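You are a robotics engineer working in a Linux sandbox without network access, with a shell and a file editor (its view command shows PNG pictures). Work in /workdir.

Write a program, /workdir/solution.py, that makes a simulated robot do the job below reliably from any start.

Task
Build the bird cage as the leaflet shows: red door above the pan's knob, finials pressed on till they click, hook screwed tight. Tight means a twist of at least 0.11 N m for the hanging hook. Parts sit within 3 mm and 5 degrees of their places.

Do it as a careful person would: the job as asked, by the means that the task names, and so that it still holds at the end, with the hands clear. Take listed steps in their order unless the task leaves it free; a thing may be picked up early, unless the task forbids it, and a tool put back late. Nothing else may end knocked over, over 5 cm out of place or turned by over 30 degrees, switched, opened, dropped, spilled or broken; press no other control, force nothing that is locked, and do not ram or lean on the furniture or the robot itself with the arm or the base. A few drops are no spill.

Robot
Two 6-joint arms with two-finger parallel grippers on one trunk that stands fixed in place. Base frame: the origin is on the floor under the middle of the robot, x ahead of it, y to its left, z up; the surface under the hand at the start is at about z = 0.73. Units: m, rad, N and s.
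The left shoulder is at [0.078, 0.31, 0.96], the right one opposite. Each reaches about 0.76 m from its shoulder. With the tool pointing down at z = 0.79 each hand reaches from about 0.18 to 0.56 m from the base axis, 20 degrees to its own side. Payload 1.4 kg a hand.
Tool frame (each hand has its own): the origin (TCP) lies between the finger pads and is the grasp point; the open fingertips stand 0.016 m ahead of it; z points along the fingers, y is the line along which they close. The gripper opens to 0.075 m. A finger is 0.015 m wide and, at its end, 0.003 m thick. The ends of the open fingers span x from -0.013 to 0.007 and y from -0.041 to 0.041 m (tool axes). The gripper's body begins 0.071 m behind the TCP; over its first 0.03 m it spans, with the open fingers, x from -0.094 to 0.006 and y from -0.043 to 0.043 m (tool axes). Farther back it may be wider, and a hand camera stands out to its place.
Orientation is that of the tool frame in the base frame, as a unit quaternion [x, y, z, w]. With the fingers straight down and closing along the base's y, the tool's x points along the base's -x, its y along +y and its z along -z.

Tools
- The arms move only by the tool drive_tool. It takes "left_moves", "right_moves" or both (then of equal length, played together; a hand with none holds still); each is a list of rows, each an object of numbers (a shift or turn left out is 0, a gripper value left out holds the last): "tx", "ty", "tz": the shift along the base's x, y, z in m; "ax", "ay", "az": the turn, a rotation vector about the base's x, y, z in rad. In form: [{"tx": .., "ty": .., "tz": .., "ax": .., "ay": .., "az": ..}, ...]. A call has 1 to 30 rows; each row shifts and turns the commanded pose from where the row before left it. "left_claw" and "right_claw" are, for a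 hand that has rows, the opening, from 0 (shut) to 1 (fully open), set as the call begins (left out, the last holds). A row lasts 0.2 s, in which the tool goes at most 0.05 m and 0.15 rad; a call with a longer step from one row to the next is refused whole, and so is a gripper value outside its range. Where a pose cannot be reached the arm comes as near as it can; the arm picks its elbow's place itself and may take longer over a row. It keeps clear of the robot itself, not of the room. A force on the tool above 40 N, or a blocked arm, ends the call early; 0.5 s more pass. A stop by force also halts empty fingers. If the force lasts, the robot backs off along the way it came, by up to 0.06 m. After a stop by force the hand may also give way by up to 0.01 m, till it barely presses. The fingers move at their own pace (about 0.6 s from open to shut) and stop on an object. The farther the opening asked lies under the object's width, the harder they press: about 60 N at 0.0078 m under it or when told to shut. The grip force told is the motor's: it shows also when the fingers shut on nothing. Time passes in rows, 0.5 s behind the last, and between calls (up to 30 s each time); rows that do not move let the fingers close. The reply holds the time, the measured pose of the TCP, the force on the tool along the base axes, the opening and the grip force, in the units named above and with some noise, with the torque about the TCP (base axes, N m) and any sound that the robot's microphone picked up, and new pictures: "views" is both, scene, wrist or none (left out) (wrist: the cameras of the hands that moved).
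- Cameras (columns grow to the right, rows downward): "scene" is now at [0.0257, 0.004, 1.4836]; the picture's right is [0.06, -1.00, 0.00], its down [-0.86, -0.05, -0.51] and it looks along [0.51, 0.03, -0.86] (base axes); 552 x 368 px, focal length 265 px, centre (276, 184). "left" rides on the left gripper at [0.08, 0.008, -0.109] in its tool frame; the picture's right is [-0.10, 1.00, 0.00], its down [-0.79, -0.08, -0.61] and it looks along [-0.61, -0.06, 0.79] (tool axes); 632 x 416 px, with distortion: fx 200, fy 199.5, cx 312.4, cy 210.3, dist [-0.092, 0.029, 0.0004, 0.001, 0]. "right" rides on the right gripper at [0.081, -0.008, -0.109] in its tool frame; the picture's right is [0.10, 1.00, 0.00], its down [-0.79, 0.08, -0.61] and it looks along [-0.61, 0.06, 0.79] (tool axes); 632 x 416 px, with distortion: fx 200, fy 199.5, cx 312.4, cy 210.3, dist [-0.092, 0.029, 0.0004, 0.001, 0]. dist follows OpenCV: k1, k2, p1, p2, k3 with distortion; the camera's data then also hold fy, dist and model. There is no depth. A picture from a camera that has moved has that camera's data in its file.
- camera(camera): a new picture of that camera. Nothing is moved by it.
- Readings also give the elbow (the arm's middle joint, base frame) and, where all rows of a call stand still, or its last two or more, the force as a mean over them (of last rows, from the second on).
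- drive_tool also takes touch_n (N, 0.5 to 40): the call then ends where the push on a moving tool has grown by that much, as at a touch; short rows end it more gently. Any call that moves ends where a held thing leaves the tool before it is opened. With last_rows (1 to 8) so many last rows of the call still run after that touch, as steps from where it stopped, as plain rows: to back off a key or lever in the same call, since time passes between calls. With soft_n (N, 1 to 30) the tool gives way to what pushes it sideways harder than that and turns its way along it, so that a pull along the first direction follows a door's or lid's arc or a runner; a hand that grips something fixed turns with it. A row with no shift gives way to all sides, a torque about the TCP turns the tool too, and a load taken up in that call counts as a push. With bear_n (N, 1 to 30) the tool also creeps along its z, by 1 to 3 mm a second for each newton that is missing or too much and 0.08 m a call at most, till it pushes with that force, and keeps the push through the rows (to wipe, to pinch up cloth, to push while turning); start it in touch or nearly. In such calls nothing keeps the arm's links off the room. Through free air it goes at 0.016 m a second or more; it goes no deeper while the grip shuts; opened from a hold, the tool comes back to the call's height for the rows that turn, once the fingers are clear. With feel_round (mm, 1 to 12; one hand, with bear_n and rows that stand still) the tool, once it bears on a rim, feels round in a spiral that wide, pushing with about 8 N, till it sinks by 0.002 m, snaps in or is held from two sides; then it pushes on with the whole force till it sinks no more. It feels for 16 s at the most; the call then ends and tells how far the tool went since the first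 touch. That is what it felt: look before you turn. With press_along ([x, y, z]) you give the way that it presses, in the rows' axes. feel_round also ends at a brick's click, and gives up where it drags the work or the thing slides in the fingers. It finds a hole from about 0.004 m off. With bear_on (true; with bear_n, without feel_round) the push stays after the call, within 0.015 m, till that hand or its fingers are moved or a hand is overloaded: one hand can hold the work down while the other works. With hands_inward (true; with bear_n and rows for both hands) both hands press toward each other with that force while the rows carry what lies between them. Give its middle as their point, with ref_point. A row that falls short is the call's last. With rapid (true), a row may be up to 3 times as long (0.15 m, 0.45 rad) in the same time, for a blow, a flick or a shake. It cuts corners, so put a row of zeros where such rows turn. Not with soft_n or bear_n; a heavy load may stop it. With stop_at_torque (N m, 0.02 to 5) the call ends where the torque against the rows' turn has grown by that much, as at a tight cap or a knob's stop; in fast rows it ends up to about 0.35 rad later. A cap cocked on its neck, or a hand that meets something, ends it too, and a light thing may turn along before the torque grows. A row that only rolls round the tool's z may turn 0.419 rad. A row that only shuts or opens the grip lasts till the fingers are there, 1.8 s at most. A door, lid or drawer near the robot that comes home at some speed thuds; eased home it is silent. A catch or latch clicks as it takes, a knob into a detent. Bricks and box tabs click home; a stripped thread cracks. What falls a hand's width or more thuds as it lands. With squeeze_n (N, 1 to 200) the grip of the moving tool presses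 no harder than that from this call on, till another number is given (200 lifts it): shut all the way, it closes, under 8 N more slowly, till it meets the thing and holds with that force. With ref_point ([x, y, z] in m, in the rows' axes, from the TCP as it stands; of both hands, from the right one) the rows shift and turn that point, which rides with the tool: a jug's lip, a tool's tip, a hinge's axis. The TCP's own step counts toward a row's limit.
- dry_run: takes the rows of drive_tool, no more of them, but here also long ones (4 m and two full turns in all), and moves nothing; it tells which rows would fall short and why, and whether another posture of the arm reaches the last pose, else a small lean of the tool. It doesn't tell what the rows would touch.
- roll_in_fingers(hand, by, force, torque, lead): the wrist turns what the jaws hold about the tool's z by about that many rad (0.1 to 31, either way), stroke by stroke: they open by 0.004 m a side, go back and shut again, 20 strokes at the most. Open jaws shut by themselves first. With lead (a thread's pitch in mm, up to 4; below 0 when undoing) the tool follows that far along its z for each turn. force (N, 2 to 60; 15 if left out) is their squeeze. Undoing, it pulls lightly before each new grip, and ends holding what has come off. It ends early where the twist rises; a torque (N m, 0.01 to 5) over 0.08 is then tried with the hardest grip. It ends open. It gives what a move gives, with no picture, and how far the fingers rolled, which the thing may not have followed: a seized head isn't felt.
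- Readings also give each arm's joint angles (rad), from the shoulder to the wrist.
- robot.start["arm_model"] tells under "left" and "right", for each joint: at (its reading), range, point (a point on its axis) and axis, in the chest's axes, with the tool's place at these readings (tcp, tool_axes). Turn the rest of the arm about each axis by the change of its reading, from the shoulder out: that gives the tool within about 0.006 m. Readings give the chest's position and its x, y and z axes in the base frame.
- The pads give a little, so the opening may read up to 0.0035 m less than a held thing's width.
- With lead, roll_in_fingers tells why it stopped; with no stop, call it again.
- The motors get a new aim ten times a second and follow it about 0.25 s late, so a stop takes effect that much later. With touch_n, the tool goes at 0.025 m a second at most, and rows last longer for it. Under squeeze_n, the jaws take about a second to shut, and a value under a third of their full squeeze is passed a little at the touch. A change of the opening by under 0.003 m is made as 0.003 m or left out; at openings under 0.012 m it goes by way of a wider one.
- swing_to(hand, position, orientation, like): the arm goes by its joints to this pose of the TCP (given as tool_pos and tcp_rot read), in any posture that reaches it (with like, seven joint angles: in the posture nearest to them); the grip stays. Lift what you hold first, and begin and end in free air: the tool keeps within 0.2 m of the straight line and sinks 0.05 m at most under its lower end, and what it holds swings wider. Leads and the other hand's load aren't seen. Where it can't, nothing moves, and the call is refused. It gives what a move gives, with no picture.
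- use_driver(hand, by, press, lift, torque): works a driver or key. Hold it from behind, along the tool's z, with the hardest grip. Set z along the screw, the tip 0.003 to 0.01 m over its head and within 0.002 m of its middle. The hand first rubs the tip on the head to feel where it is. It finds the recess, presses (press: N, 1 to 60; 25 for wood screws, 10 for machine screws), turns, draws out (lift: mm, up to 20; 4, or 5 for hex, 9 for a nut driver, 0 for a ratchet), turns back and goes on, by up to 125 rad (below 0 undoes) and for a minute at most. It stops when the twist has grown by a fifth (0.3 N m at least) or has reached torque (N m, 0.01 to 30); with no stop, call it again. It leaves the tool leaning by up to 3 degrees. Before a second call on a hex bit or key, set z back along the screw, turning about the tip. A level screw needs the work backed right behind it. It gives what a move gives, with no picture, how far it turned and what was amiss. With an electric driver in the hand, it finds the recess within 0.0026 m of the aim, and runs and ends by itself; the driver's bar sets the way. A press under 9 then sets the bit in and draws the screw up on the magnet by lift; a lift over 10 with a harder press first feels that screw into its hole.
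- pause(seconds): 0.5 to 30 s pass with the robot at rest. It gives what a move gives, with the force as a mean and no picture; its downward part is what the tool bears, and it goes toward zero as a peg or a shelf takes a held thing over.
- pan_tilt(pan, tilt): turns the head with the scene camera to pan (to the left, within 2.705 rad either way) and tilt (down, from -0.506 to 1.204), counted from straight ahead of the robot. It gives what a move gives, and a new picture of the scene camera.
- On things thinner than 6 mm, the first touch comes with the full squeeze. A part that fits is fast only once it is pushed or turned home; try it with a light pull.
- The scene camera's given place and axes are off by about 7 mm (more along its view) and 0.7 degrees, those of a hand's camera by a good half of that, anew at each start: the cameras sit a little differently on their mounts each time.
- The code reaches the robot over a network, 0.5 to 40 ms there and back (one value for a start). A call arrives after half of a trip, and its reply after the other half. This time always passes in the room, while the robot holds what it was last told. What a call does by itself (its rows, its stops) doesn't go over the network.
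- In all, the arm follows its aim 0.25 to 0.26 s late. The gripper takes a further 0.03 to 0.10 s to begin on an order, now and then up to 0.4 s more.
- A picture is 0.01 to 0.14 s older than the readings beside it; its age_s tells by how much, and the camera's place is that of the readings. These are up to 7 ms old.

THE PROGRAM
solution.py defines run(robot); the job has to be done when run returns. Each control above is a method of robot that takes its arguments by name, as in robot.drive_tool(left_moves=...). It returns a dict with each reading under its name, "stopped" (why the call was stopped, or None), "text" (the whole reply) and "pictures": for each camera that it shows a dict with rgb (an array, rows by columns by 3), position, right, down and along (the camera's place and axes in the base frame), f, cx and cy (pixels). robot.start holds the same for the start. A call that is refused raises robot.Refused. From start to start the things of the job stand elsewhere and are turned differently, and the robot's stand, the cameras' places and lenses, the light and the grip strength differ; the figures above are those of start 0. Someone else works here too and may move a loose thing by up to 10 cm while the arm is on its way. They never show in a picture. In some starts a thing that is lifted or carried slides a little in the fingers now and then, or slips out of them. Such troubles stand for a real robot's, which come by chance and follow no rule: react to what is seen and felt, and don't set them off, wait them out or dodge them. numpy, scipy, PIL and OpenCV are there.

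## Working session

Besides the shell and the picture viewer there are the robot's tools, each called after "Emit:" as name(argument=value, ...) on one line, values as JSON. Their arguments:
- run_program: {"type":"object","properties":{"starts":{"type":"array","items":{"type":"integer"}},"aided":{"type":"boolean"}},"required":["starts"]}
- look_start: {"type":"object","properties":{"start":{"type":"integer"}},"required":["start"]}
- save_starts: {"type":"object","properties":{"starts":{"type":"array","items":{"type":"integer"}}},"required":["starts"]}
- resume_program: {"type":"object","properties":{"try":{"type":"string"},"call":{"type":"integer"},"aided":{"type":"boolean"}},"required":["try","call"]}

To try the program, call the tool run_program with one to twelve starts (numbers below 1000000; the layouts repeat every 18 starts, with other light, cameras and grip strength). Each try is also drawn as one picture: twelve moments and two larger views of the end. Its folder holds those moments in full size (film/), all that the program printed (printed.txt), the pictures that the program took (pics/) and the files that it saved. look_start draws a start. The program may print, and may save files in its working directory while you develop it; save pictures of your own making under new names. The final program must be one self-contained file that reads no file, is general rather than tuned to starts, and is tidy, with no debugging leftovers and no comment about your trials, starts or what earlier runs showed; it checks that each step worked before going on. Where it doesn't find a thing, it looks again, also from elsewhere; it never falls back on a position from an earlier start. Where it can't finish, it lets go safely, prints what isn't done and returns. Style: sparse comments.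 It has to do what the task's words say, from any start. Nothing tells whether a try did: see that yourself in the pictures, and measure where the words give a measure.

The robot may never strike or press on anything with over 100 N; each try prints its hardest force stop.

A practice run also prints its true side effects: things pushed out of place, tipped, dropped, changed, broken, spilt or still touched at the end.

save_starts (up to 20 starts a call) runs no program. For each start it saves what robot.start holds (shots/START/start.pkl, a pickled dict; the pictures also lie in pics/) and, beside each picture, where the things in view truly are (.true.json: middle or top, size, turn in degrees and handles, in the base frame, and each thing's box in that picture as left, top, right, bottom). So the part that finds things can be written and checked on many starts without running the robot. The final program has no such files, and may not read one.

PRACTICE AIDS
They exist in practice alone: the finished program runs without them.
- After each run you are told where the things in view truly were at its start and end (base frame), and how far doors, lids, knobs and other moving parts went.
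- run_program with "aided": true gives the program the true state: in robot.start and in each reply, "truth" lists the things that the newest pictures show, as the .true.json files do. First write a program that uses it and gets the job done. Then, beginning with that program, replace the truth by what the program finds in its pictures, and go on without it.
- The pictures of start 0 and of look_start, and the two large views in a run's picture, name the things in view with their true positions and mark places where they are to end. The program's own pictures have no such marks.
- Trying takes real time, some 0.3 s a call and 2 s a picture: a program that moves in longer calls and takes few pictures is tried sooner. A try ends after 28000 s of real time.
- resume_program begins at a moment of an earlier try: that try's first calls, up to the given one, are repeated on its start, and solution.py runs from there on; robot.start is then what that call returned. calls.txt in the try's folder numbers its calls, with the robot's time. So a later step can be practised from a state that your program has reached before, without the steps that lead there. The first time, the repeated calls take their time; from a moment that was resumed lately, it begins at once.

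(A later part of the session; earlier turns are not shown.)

```bash
cd /workdir && cat src/i_grip.py src/j_work.py
```

```text
# ---------------------------------------------------------------- ways to hold each part

class Grips:
    """Tool poses in a part's frame. Sizes in mm: the fingertips go 'depth' below the spot between the pads."""

    def __init__(self, kind, spots, tilts, best_tilt, depth, width, lift, entry, gap=8, squeeze=200, flat=True):
        self.width, self.opening = width * MM, (width + 2 * gap) * MM
        self.lift, self.entry, self.squeeze, self.flat = lift * MM, entry * MM, squeeze, flat
        balls, found = hand_balls(self.opening), []
        for spot, azimuths in spots:
            for azimuth in azimuths:
                for tilt in tilts:
                    s, c = np.sin(np.radians(tilt)), np.cos(np.radians(tilt))
                    bite = (depth - 5.2 * abs(s)) / (c + 0.37 * abs(s))
                    frame = at(*spot, azimuth)
                    G = frame @ pose(ry(-tilt) @ DOWN) @ at(0.37 * bite - 1, 0, bite - 16)
                    away = unit(UP - G[:3, 2])
                    if all((kind.distance(apply(G, balls[:, :3]) + d * away) - balls[:, 3]).min() > 0.0004 for d in (0, 0.02, 0.04)):
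                        found.append((G, frame, away, 0.003 * abs(tilt - best_tilt)))
        self.poses, self.frames, self.aways, self.costs = (np.array(a) for a in zip(*found))


def make_grips():
    around, ends, square = range(0, 360, 15), (0, 180), (0, 90, 180, 270)
    panel = dict(tilts=(15, 25, 35, 45, 55, 65), best_tilt=35, depth=17, width=5.8, lift=42, entry=125.5, gap=9)
    grips = {
        BASE: Grips(BASE, [((90 * s, y, 43), (90, 270)) for s in SIGNS for y in (-40, 0, 40)] + [((0, 71 * s, 36), ends) for s in SIGNS],
                    (0, 15, 30, 45, 55), 30, 5, 25, 0, 0),
        PAN: Grips(PAN, [((x, -72.5, 12), ends) for x in (-45, -30, 30, 45)], (0, 10, 20, 30, 40, 50), 20, 8, 5.5, 45, 0, gap=7),
        GRATE: Grips(GRATE, [((40 * s, 0, 12.5), around) for s in SIGNS], (0, 15, 30, 45), 20, 5, 41.4, 45, 10.6, gap=7, flat=False),
        CUP: Grips(CUP, [((0, 0, 27), around)], (0, 15, 30, 45), 25, 12, 36, 45, 9, gap=7, squeeze=14, flat=False),
        POST: Grips(POST, [((0, 0, z), square) for z in (130, 150)], (20, 30, 40, 50, 60), 45, 16, 21.4, 48, 31.5, gap=7),
        PERCH: Grips(PERCH, [((x, 0, 0), ends) for x in (-20, 0, 20)], (10, 15, 20, 30, 40), 15, 7.5, 9.8, 40, 52, gap=7),
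        ROOF: Grips(ROOF, [((0, 0, 42), around)], (0, 15, 30, 45), 25, 8, 27.8, 45, 21.5, flat=False),
        FINIAL: Grips(FINIAL, [((0, 0, 10), around)], (10, 20, 30, 40, 50), 15, 5.5, 17.8, 35, 13.5, gap=7, flat=False),
        HOOK: Grips(HOOK, [((0, 0, 10.5), (0, 180, -15, 15, 165, 195, -30, 30, 150, 210))], (20, 30, 40), 25, 6, 26, 35, 11, gap=10, flat=False),
    }
    for kind in (SHORT, LONG, DOOR):
        grips[kind] = Grips(kind, [((x, 0, 132), ends) for x in (-40, -20, 0, 20, 40)], **panel)
    return grips


class Choice:
    """One hand, one grip and one of the equivalent seats."""

    def __init__(self, hand, grips, index, seat, score):
        self.hand, self.grips, self.seat, self.score = hand, grips, seat, score
        self.pose, self.frame, self.away = grips.poses[index], grips.frames[index], grips.aways[index]
        self.next = None


def choices(hand, thing, grips, sources, targets, allowed=True, push=0.0, enough=20):
    """Grips for carrying a part through some poses, the best first.

    'sources' are the poses of the part where it is taken, from its resting place on. 'targets' lists
    (seat, poses) in the same way for every place it may go to, from the final pose outward."""
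    def postures(poses):
        T = np.array([X @ grips.poses for X in poses])
        away = grips.aways @ poses[0][:3, :3].T
        return hand.arm.reach(np.r_[T, [moved(T[0], d * away) for d in (0.02, 0.05)]])

    skip = [t for t in hand.world.things if t.rides_on(thing)]
    space = Space(hand.world, hand.arm, grips.opening, skip, np.zeros((0, 3)), alone=True)
    taking = postures(sources) if sources else None
    leaving = [postures(poses) for _, poses in targets]
    room = np.array([joint_room(np.r_[Q, Q[:1] + hand.arm.chain.torques(Q[:1], -push * UP) / STIFFNESS]).min(0) for Q in leaving])
    if sources:
        room = np.minimum(room, joint_room(taking).min(0))
    rough = np.where((room > 0.03) & allowed, np.minimum(room, 0.25) - grips.costs, -np.inf)
    found, gaps = [], {}
    for target, index in zip(*np.unravel_index(np.argsort(-rough, axis=None), rough.shape)):
        if len(found) >= enough or not np.isfinite(rough[target, index]):
            break
        if index not in gaps:
            gaps[index] = space.clearance(taking[:, index]).min() if sources else FAR
        if gaps[index] > 0.0008:
            both = np.array([gaps[index], space.clearance(leaving[target][:, index]).min()])
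            if both.min() > 0.0008:
                score = rough[target, index] + 0.15 * np.log(np.minimum(both, 0.012) / 0.012).sum()
                found.append(Choice(hand, grips, index, targets[target][0], score))
    return sorted(found, key=lambda c: -c.score)


def choose(hands, *task, **options):
    return max((c for hand in hands for c in choices(hand, *task, **options)[:1]), key=lambda c: c.score, default=None)


def choose_pair(giver, taker, thing, grips, sources, targets):
    """Two grips and a pose at which a part can change hands, or None."""
    world = giver.world
    places = np.array([pose(rz(yaw), (x, y, z - thing.kind.high[2])) for x in (0.3, 0.35, 0.4, 0.45, 0.5) for y in (-0.06, 0, 0.06)
                       for z in (0.9, 1.0, 1.06, 1.12) for yaw in range(0, 360, 15)])

    def postures(c):
        T = places @ c.pose
        Q = c.hand.arm.reach(np.array([moved(T, d * places[:, :3, :3] @ c.away) for d in (0, 0.025, 0.05)]))
        balls = hand_balls(grips.opening)
        return c, Q, joint_room(Q).min(0), np.concatenate([apply(moved(c.pose, d * c.away), balls[:, :3]) for d in (0, 0.025)]), np.tile(balls[:, 3], 2)

    firsts = [postures(c) for c in choices(giver, thing, grips, [], [(None, sources)])]
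    seconds = [postures(c) for c in choices(taker, thing, grips, [], targets)]
    found = []
    for a, Qa, room_a, Pa, ra in firsts:
        for b, Qb, room_b, Pb, rb in seconds:
            room = np.minimum(room_a, room_b)
            if room.max() > 0.05 and (cdist(Pa, Pb) - ra[:, None] - rb).min() > 0.008:
                found += [(min(room[k], 0.25) + a.score + b.score - 0.2 * places[k, 2, 3], a, b, k, Qa[:, k], Qb[:, k])
                          for k in np.flatnonzero(room > 0.05)]
    for _, a, b, k, Qa, Qb in sorted(found, key=lambda f: -f[0])[:4000]:
        giving = Space(world, giver.arm, grips.opening, [thing], apply(inv(a.pose), thing.kind.points), alone=True)
        if giving.clearance(Qa[0])[0] > 0.035:
            taking = Space(world, taker.arm, grips.opening, [thing], np.zeros((0, 3)), alone=True)
            if taking.clearance(Qb).min() > 0.03:
                taking.avoid(giver.arm, Qa[0], grips.opening)
                if taking.clearance(Qb).min() > 0.008:
                    return a, b, places[k]
    return None


# ---------------------------------------------------------------- looking, taking and placing

PARKED = {'left': np.array([0.2, -0.45, 1.55, 1.0, 0, 0]), 'right': np.array([0, -0.45, 1.55, 1.0, 0, 0])}
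KIT = (ROOF, BASE, GRATE, PAN, BLOCK, RACK, REST, STRIP, CUP, CUP)
CAMERA_TILT = 37.7
TABLE_AREA = np.array([(0.18, -0.66), (0.78, 0.66)])


def fence(*blocks):
    return Kind('fence', box(0, 1, 0, 1, 0, 1, ANY), np.array(blocks) / MM, 1)


def extent(things):
    corners = np.concatenate([apply(t.pose, t.kind.points) for t in things])
    return corners.min(0), corners.max(0)


class Worker:
    def __init__(self, robot):
        self.rig = Rig(robot)
        self.world = self.rig.world
        self.hands = {side: Hand(self.rig, side) for side in ('left', 'right')}
        self.grips, self.patterns = make_grips(), {}
        self.votes = {}

    def one(self, kind):
        return self.world.of_kind(kind)[0]

    def park(self, hand):
        if np.abs(hand.arm.q - PARKED[hand.side]).max() > 0.1:
            hand.go(PARKED[hand.side])

    def other(self, hand):
        return self.hands['left' if hand.side == 'right' else 'right']

    def free_hands(self):
        return [hand for hand in self.hands.values() if not hand.held]

    # ---- survey

    def pattern(self, kind):
        if kind not in self.patterns:
            self.patterns[kind] = Pattern([(kind, EYE)] + [member[:2] for member in CONTENTS.get(kind, ())])
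        return self.patterns[kind]

    def missing(self):
        return [kind for k, kind in enumerate(KIT) if len(self.world.of_kind(kind)) <= KIT[:k].count(kind)]

    def discover(self, pic):
        """Adds the things of the kit that this picture shows clearly."""
        world, finder = self.world, Finder(self.world, pic)
        for kind in self.missing():
            low, high = TABLE_AREA.copy()
            if kind is CUP and len(world.of_kind(BASE, ROOF)) == 2:
                high[0] = extent(world.of_kind(BASE, ROOF))[1][0] + 0.02
            score, X = finder.find(self.pattern(kind), low, high, world.things)[:2]
            if score > 0.66:
                thing = world.add(kind, world.table, EYE, np.zeros(6))
                self.locate(thing, X, pic)
                for member, M, sd in CONTENTS.get(kind, ()):
                    world.add(member, thing, M, sd)
        world.see(pic)
        self.tell_apart(pic)

    def tell_apart(self, pic):
        """Weighs which way the base and the panels face, and which panel is which."""
        for thing in self.world.of_kind(BASE, SHORT, LONG, DOOR):
            if thing.seated or thing.in_hand:
                continue
            if thing not in self.votes:
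                forms = [(BASE, 0), (BASE, 180)] if thing.kind is BASE else [(SHORT, 0), (SHORT, 180), (LONG, 0), (DOOR, 0)]
                self.votes[thing] = dict.fromkeys(forms, 0.0), 0
            votes, turned = self.votes[thing]
            local = thing.local
            for kind, yaw in votes:
                thing.kind, thing.local = kind, local @ pose(rz(yaw - turned))
                o = self.world.outline(pic, 2, [thing])
                if len(o.uv):
                    o.scan(3)
                    votes[kind, yaw] += (o.agree(np.zeros(len(o.uv))) - 0.4).sum()
            thing.local = local
            thing.kind, yaw = max(votes, key=votes.get)
            self.world.reframe(thing, pose(rz(yaw - turned)))
            self.votes[thing] = votes, yaw

    def view(self, hand, points, distance=0.24, slope=45, facing=None, postures=()):
        """Takes a hand's camera to where it sees these points, clear of some postures of the other arm. False if it cannot."""
        world, mount, target = self.world, self.world.cameras[hand.side].local, np.mean(points, 0)
        heading = np.degrees(np.arctan2(*(target - hand.arm.chain.foot)[1::-1]))
        costs, eyes = [], []
        for swing, steeper, below, farther in product(range(-75, 76, 15), (-15, 0, 15), (12, 24), (0, 0.05, 0.11)):
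            sight = rz(heading + swing) @ ry(slope + steeper) @ (1, 0, 0)
            R = rz(heading + swing) @ ry(slope + steeper + CAMERA_TILT - below - 90) @ DOWN
            askew = abs(swing) / 100 if facing is None else 3 * (1 - abs(sight @ facing)) + abs(swing) / 300
            costs.append(askew + abs(steeper) / 50 + farther * 8)
            eyes.append(pose(R, target - (distance + farther) * sight - R @ mount[:3, 3]) @ mount)
        Q, other = hand.arm.reach(np.array(eyes) @ inv(mount)), self.other(hand).arm
        order = [k for k in np.argsort(costs) if joint_room(Q[k]) > 0.08][:120]
        space = Space(world, hand.arm, hand.arm.width, alone=True)
        for q in (other.q, *postures):
            space.avoid(other, q, other.width)
            order = [k for k, gap in zip(order, space.clearance(Q[order])) if gap >= 0.035] if order else []
        bodies = [(t.kind.mesh, t.pose) for t in world.things] + other.bodies()

        def hidden(k):
            P = apply(inv(eyes[k]), points)
            return (cast(P[:, :2] / P[:, 2:], [(mesh, inv(eyes[k]) @ M) for mesh, M in bodies])[0] < P[:, 2] - 0.03).mean()

        for k in sorted(order[:25], key=lambda k: costs[k] + 3 * hidden(k))[:3]:
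            if Space(world, hand.arm, hand.arm.width).path(hand.arm.q, Q[k]):
                hand.go(Q[k])
                return True
        return False

    def scene_picture(self, pan=0.0, tilt=1.05):
        return Picture('scene', self.rig.call('pan_tilt', pan=pan, tilt=tilt)['pictures']['scene'])

    def survey(self):
        for hand in self.hands.values():
            self.park(hand)
        self.discover(self.scene_picture())
        for rounds, (x, y, azimuth, tilt) in enumerate(((0.34, 0.27, 5, 5), (0.34, 0.1, -30, 5), (0.3, 0.38, 15, 0), (0.44, 0.3, 0, 15))):
            if rounds > 1 and not self.missing():
                break
            for hand in self.hands.values():
                s = -hand.arm.chain.sign
                hand.travel(pose(rz(s * azimuth) @ ry(-tilt) @ DOWN, (x, s * y, TABLE_Z + (0.28 if s > 0 else 0.23))))
                hand.look()
                self.discover(hand.picture)
                if rounds:
                    self.park(hand)
            if self.missing():
                self.discover(self.scene_picture(0.35 * (-1) ** rounds, 0.95 + 0.05 * rounds))
        if self.missing():
            raise Trouble('not found: ' + ', '.join(kind.name for kind in self.missing()))
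        self.set_fences()

    def set_fences(self):
        """Nothing is known of the room beyond the kit, so the arms keep within its outline."""
        low, high = extent(self.world.things)
        self.front = low[0] + 0.01
        right = min(low[1] - 0.03, -0.39)
        near, far = extent(self.world.of_kind(BASE, ROOF))
        backs = (far[0], near[1], far[1]), (extent(self.world.of_kind(BASE, ROOF, STRIP))[1][0], near[1] - 0.08, near[1])
        self.world.fences = [
            fence((0, 1, -1, right, 0, 2)),
            fence((0, 1, high[1] + 0.04, 1, 0, TABLE_Z + 0.17)),
            fence(*[(x + 0.02 + 0.3 * z, 1.2, a, b, 0, TABLE_Z + z + 0.06) for x, a, b in backs for z in np.arange(0, 0.3, 0.06)]),
            fence((high[0] + 0.15, 1.2, -1, 1, 0, 2))]

    # ---- taking and letting go

    def fetch(self, thing, targets, **options):
        """Picks a part up so that it can go to one of the targets, if need be by way of the other hand or the table."""
        grips, hands = self.grips[thing.kind], list(self.hands.values())
        for hand in hands:
            if hand.held is thing:
                return self.hand_on(thing, hand, targets)
        sources = [thing.pose, moved(thing.pose, self.lift_height(thing) * UP)]
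        first = choose(hands, thing, grips, sources, targets, **options)
        if first:
            self.pick_up(thing, first)
            return first
        hands.sort(key=lambda hand: np.linalg.norm(hand.arm.chain.foot - thing.pose[:3, 3]))
        pair = choose_pair(*hands, thing, grips, sources, targets) if thing.kind not in (PAN, ROOF) else None
        if pair is None:
            self.shift_on_table(thing, sources, targets, **options)
            return self.fetch(thing, targets, **options)
        first, first.next = pair[0], pair[1:]
        self.pick_up(thing, first)
        return self.hand_on(thing, first.hand, targets)

    def hand_on(self, thing, giver, targets):
        """Passes a part to the other hand if its grip was chosen for that."""
        first = giver.choice
        if first.next is None:
            return first
        last, place = first.next
        log('relay', place[:3, 3], yaw_of(place))
        giver.travel(place @ inv(thing.local))
        giver.look(thing)
        self.take(thing, last)
        giver.open(first.grips.opening)
        self.withdraw(first)
        self.park(giver)
        last.hand.look(thing)
        return last

    def shift_on_table(self, thing, sources, targets, **options):
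        """Sets a part down anew, so that a grip can take it to one of the targets."""
        grips, hands, table = self.grips[thing.kind], self.hands.values(), self.world.table
        others = [t for t in self.world.things if t is not thing]
        places = []
        for x, y, yaw in product(range(-120, 121, 20), range(-120, 121, 20), range(0, 360 // (thing.kind.turns or 360), 30)):
            X = pose(rz(yaw_of(thing.pose) + yaw), (*thing.pose[:2, 3] + (x * MM, y * MM), table.pose[2, 3] - thing.kind.low[2]))
            P = apply(X, thing.kind.points[::2])
            if thing.kind is not POST and P[:, 0].min() > self.front - 0.03:
                places.append((min(self.room_for(P, others), 0.015) - 0.0001 * np.hypot(x, y), yaw, X))
        tried = Counter()
        for room, yaw, X in sorted(places, key=lambda p: -p[0]):
            tried[yaw] += 1
            there = [X, moved(X, grips.lift * UP)]
            if room > -0.005 and tried[yaw] <= 5 and choose(hands, thing, grips, there, targets, **options):
                choice = choose(hands, thing, grips, sources, [(X, there)])
                if choice:
                    self.pick_up(thing, choice)
                    return self.set_down(thing, choice, table, inv(table.pose) @ X)
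        raise Trouble(f'no grip takes the {thing.kind.name} to its place')

    @staticmethod
    def room_for(P, others):
        gap = FAR
        for other in others:
            local = apply(inv(other.pose), P)
            local = local[np.maximum(other.kind.low - local, local - other.kind.high).max(1) < gap]
            gap = min(gap, other.kind.distance(local).min(initial=FAR))
        return gap

    def lift_height(self, thing):
        grips = self.grips[thing.kind]
        return max(grips.lift, grips.entry + 0.03) if thing.parent is self.one(BASE) else grips.lift

    def pick_up(self, thing, choice):
        log('fit', thing.kind.name, choice.hand.side, round(choice.score, 2), 'tilt %.0f' % (180 - tilt_of(choice.pose)), choice.frame[:3, 3] * 1000, yaw_of(choice.frame))
        hand, height = choice.hand, self.lift_height(thing)
        self.park(self.other(hand))
        self.take(thing, choice)
        hand.line(moved(hand.pose, height * UP), step=0.008)
        hand.look(thing)

    def take(self, thing, choice):
        hand, grips, world = choice.hand, choice.grips, self.world
        holder = [thing.parent] if thing.parent in world.things else []

        def tool(back):
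            return thing.pose @ moved(choice.pose, back * choice.away)

        hand.travel(tool(0.05), width=grips.opening)
        hand.look(*holder, thing)
        self.expect(thing)
        hand.line(tool(0.02))
        hand.look(thing)
        hand.line(tool(0.012), tool(0), step=0.006)
        hand.shut(grips.squeeze)
        extra = hand.arm.width - grips.width
        if not max(-0.005, 0.001 - grips.width) < extra < (0.009 if thing.kind is BASE else 0.003):
            hand.open(grips.opening)
            self.withdraw(choice)
            thing.astray = not thing.in_hand
            raise Trouble(f'missed the {thing.kind.name}')
        if not thing.in_hand:
            thing.home = thing.parent, thing.local
        world.attach(thing, hand.arm)
        world.shake(thing, spread(0.6, 2, 0.4, 1.5, 0.7, 3 if grips.flat else 0.7), choice.frame)
        world.tie(thing, hand.arm, inv(choice.pose), spread(99, max(0.3, extra / MM), 99, 0.4, 99, 0.3 if grips.flat else 99), choice.frame)
        hand.held, hand.choice, hand.arm.load = thing, choice, thing.kind.mass * (thing.kind is not BASE)

    @staticmethod
    def expect(thing):
        """Checks that the last picture showed a thing where it should be."""
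        if thing.points >= 15 and thing.fit < 0.3 and not thing.in_hand:
            thing.astray = True
            raise Trouble(f'the {thing.kind.name} is not where it was')

    def set_down(self, thing, choice, parent, local):
        hand, place = choice.hand, parent.pose @ local
        hand.travel(moved(place, choice.grips.lift * UP) @ inv(thing.local))
        hand.look(thing)
        hand.line(moved(place, 0.008 * UP) @ inv(thing.local), step=0.008)
        hand.line(place @ inv(thing.local), step=0.004, force=-1.0 * UP)
        self.let_go(thing, choice, parent)
        hand.look(thing)

    def let_go(self, thing, choice, parent):
        choice.hand.line(choice.hand.pose)
        self.world.attach(thing, parent)
        choice.hand.open(choice.grips.opening)
        self.world.shake(thing, spread(0.7, 0.7, 0.7, 0.7, 0.7, 0.7))
        self.withdraw(choice)

    @staticmethod
    def withdraw(choice):
        hand = choice.hand
        away = hand.pose[:3, :3] @ choice.pose[:3, :3].T @ choice.away
        for distance in (0.045, 0.03, 0.015):
            with suppress(Trouble):
                return hand.line(moved(hand.pose, distance * away), step=0.01)

    # ---- after a trouble

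    def find_again(self, thing, pic):
        """Looks for a thing, or for its holder, around the place where it was."""
        world, finder = self.world, Finder(self.world, pic)
        holders = [thing.parent] if thing.parent in world.things and thing.parent.kind in CONTENTS else []
        for sought in holders + [thing]:
            members = [(t.kind, inv(sought.pose) @ t.pose) for t in world.things if t.rides_on(sought)]
            if sought is thing:
                members = [(thing.kind, shift(0, 0, -thing.kind.low[2]))] + members[1:]
            place = sought.pose[:2, 3]
            score, X = finder.find(Pattern(members), place - 0.13, place + 0.13, [t for t in world.things if not t.rides_on(sought)])[:2]
            log('find again', sought.kind.name, pic.camera, round(score, 2), None if X is None else X[:3, 3] * 1000)
            if score > 0.66:
                self.locate(sought, X @ members[0][1], pic)
                world.see(pic)
                if thing.fit > 0.4:
                    thing.astray = False
                    return

    def locate(self, thing, X, pic):
        world, camera = self.world, self.world.cameras[pic.camera]
        world.put(thing, world.table, inv(world.table.pose) @ X, spread(30, 30, 0.2, 0.1, 0.1, 6 * (thing.kind.turns > 0)))
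        world.tie(thing, camera, inv(camera.pose) @ X, spread(3, 3, 3, 2, 2, 2))

    def recover(self):
        """Takes the empty hands out of the way and looks for whatever has gone astray."""
        for hand in self.free_hands():
            self.park(hand)
        for thing in [t for t in self.world.things if t.astray]:
            hands = sorted(self.free_hands(), key=lambda h: np.linalg.norm(h.arm.chain.foot - thing.pose[:3, 3]))
            spot = np.r_[thing.pose[:2, 3], TABLE_Z]
            for hand, slope in [(None, 0)] + [(hand, slope) for slope in (65, 45) for hand in hands]:
                if hand is None:
                    pic = self.scene_picture()
                    self.world.see(pic)
                elif self.view(hand, spot + 0.05 * QUARTERS, 0.3, slope):
                    hand.look()
                    pic = hand.picture
                else:
                    continue
                self.find_again(thing, pic)
                if hand:
                    self.park(hand)
                if not thing.astray:
                    break
            else:
                raise Trouble(f'the {thing.kind.name} is nowhere to be seen')
```

```bash
cd /workdir && sed -n 1,300p src/k_job.py
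```

```text
# ---------------------------------------------------------------- the job

CORNERS = [(x, y) for y in (70, -70) for x in (90, -90)]
PAN_SEAT = at(0, -12.2, 7.2)
BOSS_TOP, STUD_TOP, PITCH = 46.8, 57.8, 1.0
TIGHT = 0.25
HEADINGS = np.array([pose(rz(a)) for a in range(0, 360, 5)])
SEATS = {
    GRATE: [at(0, 0, 38)],
    CUP: [at(40 * s, 0, 45) for s in SIGNS],
    POST: [at(x, y, 14.2) for x, y in CORNERS],
    SHORT: [at(90 * s, 0, 45.8, 90 * s) for s in SIGNS],
    PERCH: [at(0, 28 * s, 137.1) for s in (1, -1)],
    LONG: [at(0, 70, 45.8)],
    DOOR: [at(0, -70, 45.8)],
    ROOF: [at(0, 0, 186.8)],
    FINIAL: [at(x, y, 195) for x, y in CORNERS],
    HOOK: [at(0, 0, 233.6)],
}


class WayIn:
    """How a part is led into its opening, one corner first. Sizes in mm, angles in degrees."""

    def __init__(self, corner, depth, lean=(0, 0), back=(0, 0), dip=2, above=5):
        self.corners = QUARTERS * np.r_[corner, 0] * MM
        self.lean, self.back = np.radians(np.r_[lean, 0]), np.r_[back, 0] * MM
        self.depth, self.dip, self.above = np.multiply((depth, dip, above), MM)

    def pose(self, corner, height, back, lean):
        """The part in the frame of its seat."""
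        side = np.sign(corner)
        return pose(rot(lean * np.cross(UP, side * self.lean)), corner - back * side * self.back + (self.depth + height) * UP) @ shift(*-corner)


WAYS_IN = {
    GRATE: WayIn((76.2, 58.2), 7.8, (2.5, 3), (2, 2), 3),
    CUP: WayIn((11, 11), 9, (8.5, 8.5), (1.2, 1.2), 3),
    POST: WayIn((5.9, 5.9), 31.6, (9, 9), (2, 2), 2),
    SHORT: WayIn((63.5, 2.9), 139.7, (1.5, 10), (1, 1.5), 2),
    LONG: WayIn((83.5, 2.9), 139.7, (1.2, 10), (1, 1.5), 2),
    DOOR: WayIn((83.5, 2.9), 139.7, (1.2, 10), (1, 1.5), 2),
    ROOF: WayIn((90, 70), 20.4),
    FINIAL: WayIn((1, 1), 12.2),
}


def level(M):
    return pose(rz(yaw_of(M)), M[:3, 3])


def pan_drawn(out, up=0):
    return at(0, -out, up) @ PAN_SEAT


class Job(Worker):
    onlooker = None

    # ---- base and pan

    def pickups(self):
        """For the parts that are taken from beside the standing cage: balls that cover the hand at each good grip."""
        found = []
        for thing in self.world.of_kind(PERCH, ROOF):
            grips = self.grips[thing.kind]
            balls, sources = hand_balls(grips.opening), [(None, [thing.pose, moved(thing.pose, grips.lift * UP)])]
            tools = [[thing.pose @ moved(c.pose, d * c.away) for d in (0, 0.05)]
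                     for hand in self.hands.values() for c in choices(hand, thing, grips, [], sources, enough=8)]
            if tools:
                found.append((np.array([[apply(T, balls[:, :3]) for T in pair] for pair in tools]), balls[:, 3]))
        return found

    def ease_of_work(self, B, pickups):
        """How far the joints stay from their limits, and the hands from the cage, while it is built at B."""
        left, right = (self.hands[side].arm for side in ('left', 'right'))

        def rooms(arm, kind, seats, G):
            T = np.array([B @ seat @ G for seat in seats])
            return np.minimum(*(joint_room(arm.reach(moved(T, h * UP))) for h in (0, self.grips[kind].entry + 0.025)))

        def room(arm, kind, seats, heading=None):
            grips = self.grips[kind]
            return rooms(arm, kind, seats, grips.poses if heading is None else grips.poses[grips.frames[:, 0, 0] * heading > 0.5]).max()

        found = [room(left, POST, [seat]) for seat in SEATS[POST]] + [room(left, k, SEATS[k]) for k in (LONG, DOOR)]
        found += [room(right, FINIAL, [seat]) for seat in SEATS[FINIAL]] + [room(right, ROOF, SEATS[ROOF])]
        found += [max(min(room(left, SHORT, [a], 1), room(right, SHORT, [b], -1)) for a, b in (SEATS[SHORT], SEATS[SHORT][::-1]))]
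        swings = [rooms(arm, HOOK, SEATS[HOOK][0] @ HEADINGS[::2], self.grips[HOOK].poses[:3]) for arm in (right, left)]
        found += [0.15 + max(np.minimum(swing, np.roll(swing, span, 0)).max() for swing in swings[:hands]) for hands, span in ((1, 8), (2, 13))]
        for P, radii in pickups:
            gaps = CAGE.distance(apply(inv(B), P.reshape(-1, 3))).reshape(P.shape[:-1]) - radii
            found.append(0.1 + 30 * min(gaps.min((1, 2)).max(), 0.02))
        return min(found) + 0.3 * np.mean(np.minimum(found, 0.4))

    def slide_base(self, route):
        """Grips a wall of the base and slides it over the table, as far along a route as one grip allows."""
        base, world = self.one(BASE), self.world
        for count in range(len(route), 0, -1):
            if choice := choose(self.free_hands(), base, self.grips[BASE], [base.pose], [(None, route[:count][::-1])]):
                break
        else:
            raise Trouble('no hand can slide the base')
        hand = choice.hand
        self.park(self.other(hand))
        self.take(base, choice)
        try:
            for X in route[:count] + route[count - 1:count]:
                hand.line(X @ inv(level(base.pose)) @ hand.aimed, step=0.008, force=0 * UP)
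                world.shake(base, spread(1, 1, 0.5, 0.7, 0.7, 1.5), choice.frame)
                world.tie(base, world.table, inv(world.table.pose) @ level(base.pose), spread(99, 99, 99, 0.2, 0.2, 99))
                hand.look(base)
                log('slid', mmdeg(untwist(inv(X) @ base.pose)), hand.force)
                if np.linalg.norm((hand.aimed - hand.pose)[:3, 3]) > 0.03:
                    raise Trouble('the base is stuck')
        finally:
            hand.line(hand.pose, force=0 * UP)
            place = level(inv(world.table.pose) @ base.pose)
            world.put(base, world.table, moved(place, -place[2, 3] * UP), spread(3, 3, 0.2, 0.1, 0.1, 2))
            hand.open(choice.grips.opening)
            self.withdraw(choice)
        hand.look(*(t for t in world.things if t.rides_on(base)))
        self.expect(base)

    def pan_has_way(self, B, floor):
        """Whether the pan could be slid into a base that stands at B."""
        poses = np.array([B @ pan_drawn(out) for out in (34, 95, 158)])
        reach = max(joint_room(hand.arm.reach(poses[:, None] @ self.grips[PAN].poses)).min(0).max() for hand in self.hands.values())
        return reach > 0.12 and floor.room(np.concatenate([apply(X, PAN.points) for X in poses])) > 0.006

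    def turn_base(self):
        """Makes the base's slot face free table."""
        base = self.one(BASE)
        for _ in range(5):
            lane, floor = Floor(self.world, base, self.front, [self.one(PAN)]), Floor(self.world, base, self.front)
            if abs(wrap(yaw_of(base.pose) + 90)) < 20 and self.pan_has_way(base.pose, lane):
                return
            nodes = (node for _, node in floor.explore() if floor.nodes[node, 3] == 270 and self.pan_has_way(floor.pose(node), lane))
            node = next(nodes, None)
            if node is None:
                break
            self.slide_base(floor.route(node))
        raise Trouble('there is no room to slide the pan in')

    def bring_base_near(self):
        """Slides the base to where both hands can work on it. If the grate lies in the way, one hand takes it early."""
        base, grate, pickups = self.one(BASE), self.one(GRATE), self.pickups()

        @cache
        def ease(x, y, z, yaw):
            fair = x < 0.48 and abs(y) < 0.13 and abs(yaw - 270) < 20
            return self.ease_of_work(pose(rz(yaw), (x, y, TABLE_Z)), pickups) if fair else -9

        def best(*ignored):
            floor = Floor(self.world, base, self.front, ignored)
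            eases = [(ease(*floor.nodes[node] * (1, 1, 0, 1)) - 2e-5 * effort, node) for effort, node in floor.explore()]
            return *max(eases, default=(-9, 0)), floor

        for _ in range(5):
            (gain, node, floor), (more, other, wider) = best(), best(grate)
            log('work pose', floor.nodes[node] * 1000, round(gain, 2), round(more, 2), round(self.ease_of_work(base.pose, pickups), 2))
            if more > gain + 0.08 and gain < 0.45:
                self.park(self.fetch(grate, self.targets(GRATE, SEATS[GRATE][0], wider.pose(other))).hand)
            elif gain > self.ease_of_work(base.pose, pickups) + 0.04:
                self.slide_base(floor.route(node))
            else:
                break
        if self.ease_of_work(base.pose, pickups) < 0.1:
            raise Trouble('the base cannot be brought within reach')

    def fit_pan(self):
        base, pan = self.one(BASE), self.one(PAN)
        if not pan.in_hand:
            self.turn_base()
        choice = self.fetch(pan, [(PAN_SEAT, [base.pose @ pan_drawn(*p) for p in ((34, 1), (95, 2), (158, 3), (158, 30))])])
        hand = choice.hand

        def tool(out, up):
            return base.pose @ pan_drawn(out, up) @ inv(pan.local)

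        hand.travel(tool(158, 30))
        hand.look(pan, base)
        self.expect(base)
        for _ in range(4):
            for out in (152, 146):
                hand.line(tool(out, 3))
                hand.look(pan, base)
            for out, up in ((110, 2), (34, 1)):
                hand.line(tool(out, up), step=0.005, touch_n=6)
                hand.look(pan, base)
                off = self.off_seat(pan, pan_drawn(out))
                log('pan off', mmdeg(off))
                if abs(off[1]) > 0.015:
                    break
            else:
                self.let_go(pan, choice, base)
                return hand.look(base, pan)
            hand.line(tool(156, 3), step=0.006)
        raise Trouble('the pan does not go into its slot')

    def push_pan(self):
        """Pushes the pan home by its knob with shut fingers."""
        base, pan, world = self.one(BASE), self.one(PAN), self.world
        poke = Grips(PAN, [((0, -106, 9), range(0, 360, 30))], (0, 15, 30, 45), 15, 6, 0, 0, 0, gap=0)
        choice = choose(self.free_hands(), pan, poke, [pan.pose], [(None, [base.pose @ pan_drawn(-10)])])
        if choice is None:
            raise Trouble("no hand reaches the pan's knob")
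        hand = choice.hand
        self.park(self.other(hand))
        hand.travel(pan.pose @ moved(choice.pose, 0.04 * choice.away), width=0)
        hand.look(base, pan)
        hand.line(pan.pose @ choice.pose, step=0.008)
        gap = PAN.distance(apply(inv(pan.pose) @ hand.pose, hand_balls(0)[:, :3])).min()
        inward = base.pose[:3, 1]
        hand.line(moved(hand.pose, (gap - self.off_seat(pan, PAN_SEAT)[1] + 0.004) * inward), step=0.004, touch_n=6)
        world.shake(base, spread(2, 3, 0, 0, 0, 1))
        world.put(pan, base, PAN_SEAT, spread(1, 3, 0.3, 0.2, 0.2, 0.7))
        hand.line(moved(hand.pose, -0.01 * inward), moved(hand.pose, 0.05 * UP - 0.025 * inward))
        hand.look(base, pan)
        log('pan off', mmdeg(self.off_seat(pan, PAN_SEAT)), mmdeg(world.doubt(pan, base)))
        if pan.fit < 0.3 or self.off_seat(pan, PAN_SEAT)[1] < -0.002:
            raise Trouble('the pan is not home')
        pan.seated = base.seated = True

    # ---- parts that go in from above

    def off_seat(self, thing, seat):
        """Shift and turn of a part from its seat, in the axes of the base."""
        M = inv(self.one(BASE).pose) @ thing.pose
        return np.r_[M[:3, 3] - seat[:3, 3], rotvec(M[:3, :3] @ seat[:3, :3].T)]

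    def look(self, hand, thing):
        for eye in (hand, self.onlooker):
            if eye:
                eye.look(self.one(BASE), thing)

    @staticmethod
    def targets(kind, seat, B):
        depth = WAYS_IN[kind].depth
        return [(seat @ turn, [moved(B @ seat @ turn, h * UP) for h in (0, depth / 2, depth + 0.03)]) for turn in kind.symmetries()]

    def fit(self, thing, seat):
        base, way = self.one(BASE), WAYS_IN[thing.kind]
        choice = self.fetch(thing, self.targets(thing.kind, seat, base.pose), push=30 * (thing.kind is FINIAL))
        hand, seat = choice.hand, choice.seat

        def tool(height):
            return base.pose @ shift(0, 0, height) @ seat @ inv(thing.local)

        hand.travel(tool(way.depth + 0.03))
        self.look(hand, thing)
        if thing.kind in (SHORT, LONG, DOOR):
            self.call_onlooker(thing, choice)
        checkpoint(self, 'hover')
        for corner in (self.corners(thing, choice) * 6)[:6]:
            if self.lean_in(thing, choice, corner):
                hand.line(tool(0), step=0.005, force=-1.0 * UP, touch_n=5)
                self.look(hand, thing)
                log('down', mmdeg(self.off_seat(thing, seat)))
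                if self.press(thing, choice) if thing.kind is FINIAL else self.off_seat(thing, seat)[2] < 0.003:
                    return self.release(thing, choice, seat)
            hand.line(tool(way.depth + 0.008), step=0.005)
        raise Trouble(f'the {thing.kind.name} does not go in')

    def call_onlooker(self, thing, choice):
        """A hand sees its own panel only edge-on, so the other hand's camera watches the grooves."""
        hand, onlooker, way = choice.hand, self.other(choice.hand), WAYS_IN[thing.kind]
        seat = self.one(BASE).pose @ choice.seat
        poses = [seat @ way.pose(corner, h, 0, lean) for corner in way.corners[:2] for h, lean in ((0, 1), (-way.depth, 0))]
        postures = [q for q in hand.arm.reach(np.array(poses) @ inv(thing.local)) if joint_room(q) > 0]
        if self.view(onlooker, apply(seat, way.corners + (way.depth + 0.01) * UP), 0.21, 20, seat[:3, 1], postures):
            self.onlooker = onlooker
            onlooker.look(thing, self.one(BASE))

    def corners(self, thing, choice):
        """Corners of a part that it can be led in with, the easiest first."""
        way, hand, base = WAYS_IN[thing.kind], choice.hand, self.one(BASE)
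        space, found = Space(self.world, hand.arm, choice.grips.opening, [thing], np.zeros((0, 3))), []
        for corner in way.corners:
            Q = hand.arm.reach(np.array([base.pose @ choice.seat @ way.pose(corner, h, 0, 1) @ inv(thing.local) for h in (0.01, -0.004)]))
            if joint_room(Q).min() > 0.03:
                found.append((min(joint_room(Q).min(), 0.2) + 20 * min(space.clearance(Q).min(), 0.008), corner))
        return [corner for _, corner in sorted(found, key=lambda f: -f[0])]

    def lean_in(self, thing, choice, corner):
        """Dips one corner of the part into the opening, slides it to the wall and sets the part upright."""
        base, hand, way = self.one(BASE), choice.hand, WAYS_IN[thing.kind]

        def tool(*state):
            return base.pose @ choice.seat @ way.pose(corner, *state) @ inv(thing.local)

        def lean_on(down, sideways, *states):
            force = (base.pose @ choice.seat)[:3, :3] @ unit(np.sign(corner) * way.back) * sideways - down * UP
            hand.line(*(tool(*state) for state in states), step=0.003, force=force, point=apply(thing.local, corner * (corner[0] < 0.05, 1, 1)))

        def tell(tag):
            M = inv(choice.seat) @ inv(base.pose) @ thing.pose
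            p = (apply(M, corner) - corner - way.depth * UP) * 1000 * (np.sign(corner) + UP)
            log('  ', tag, p, np.degrees(rotvec(M[:3, :3])), hand.force)
```

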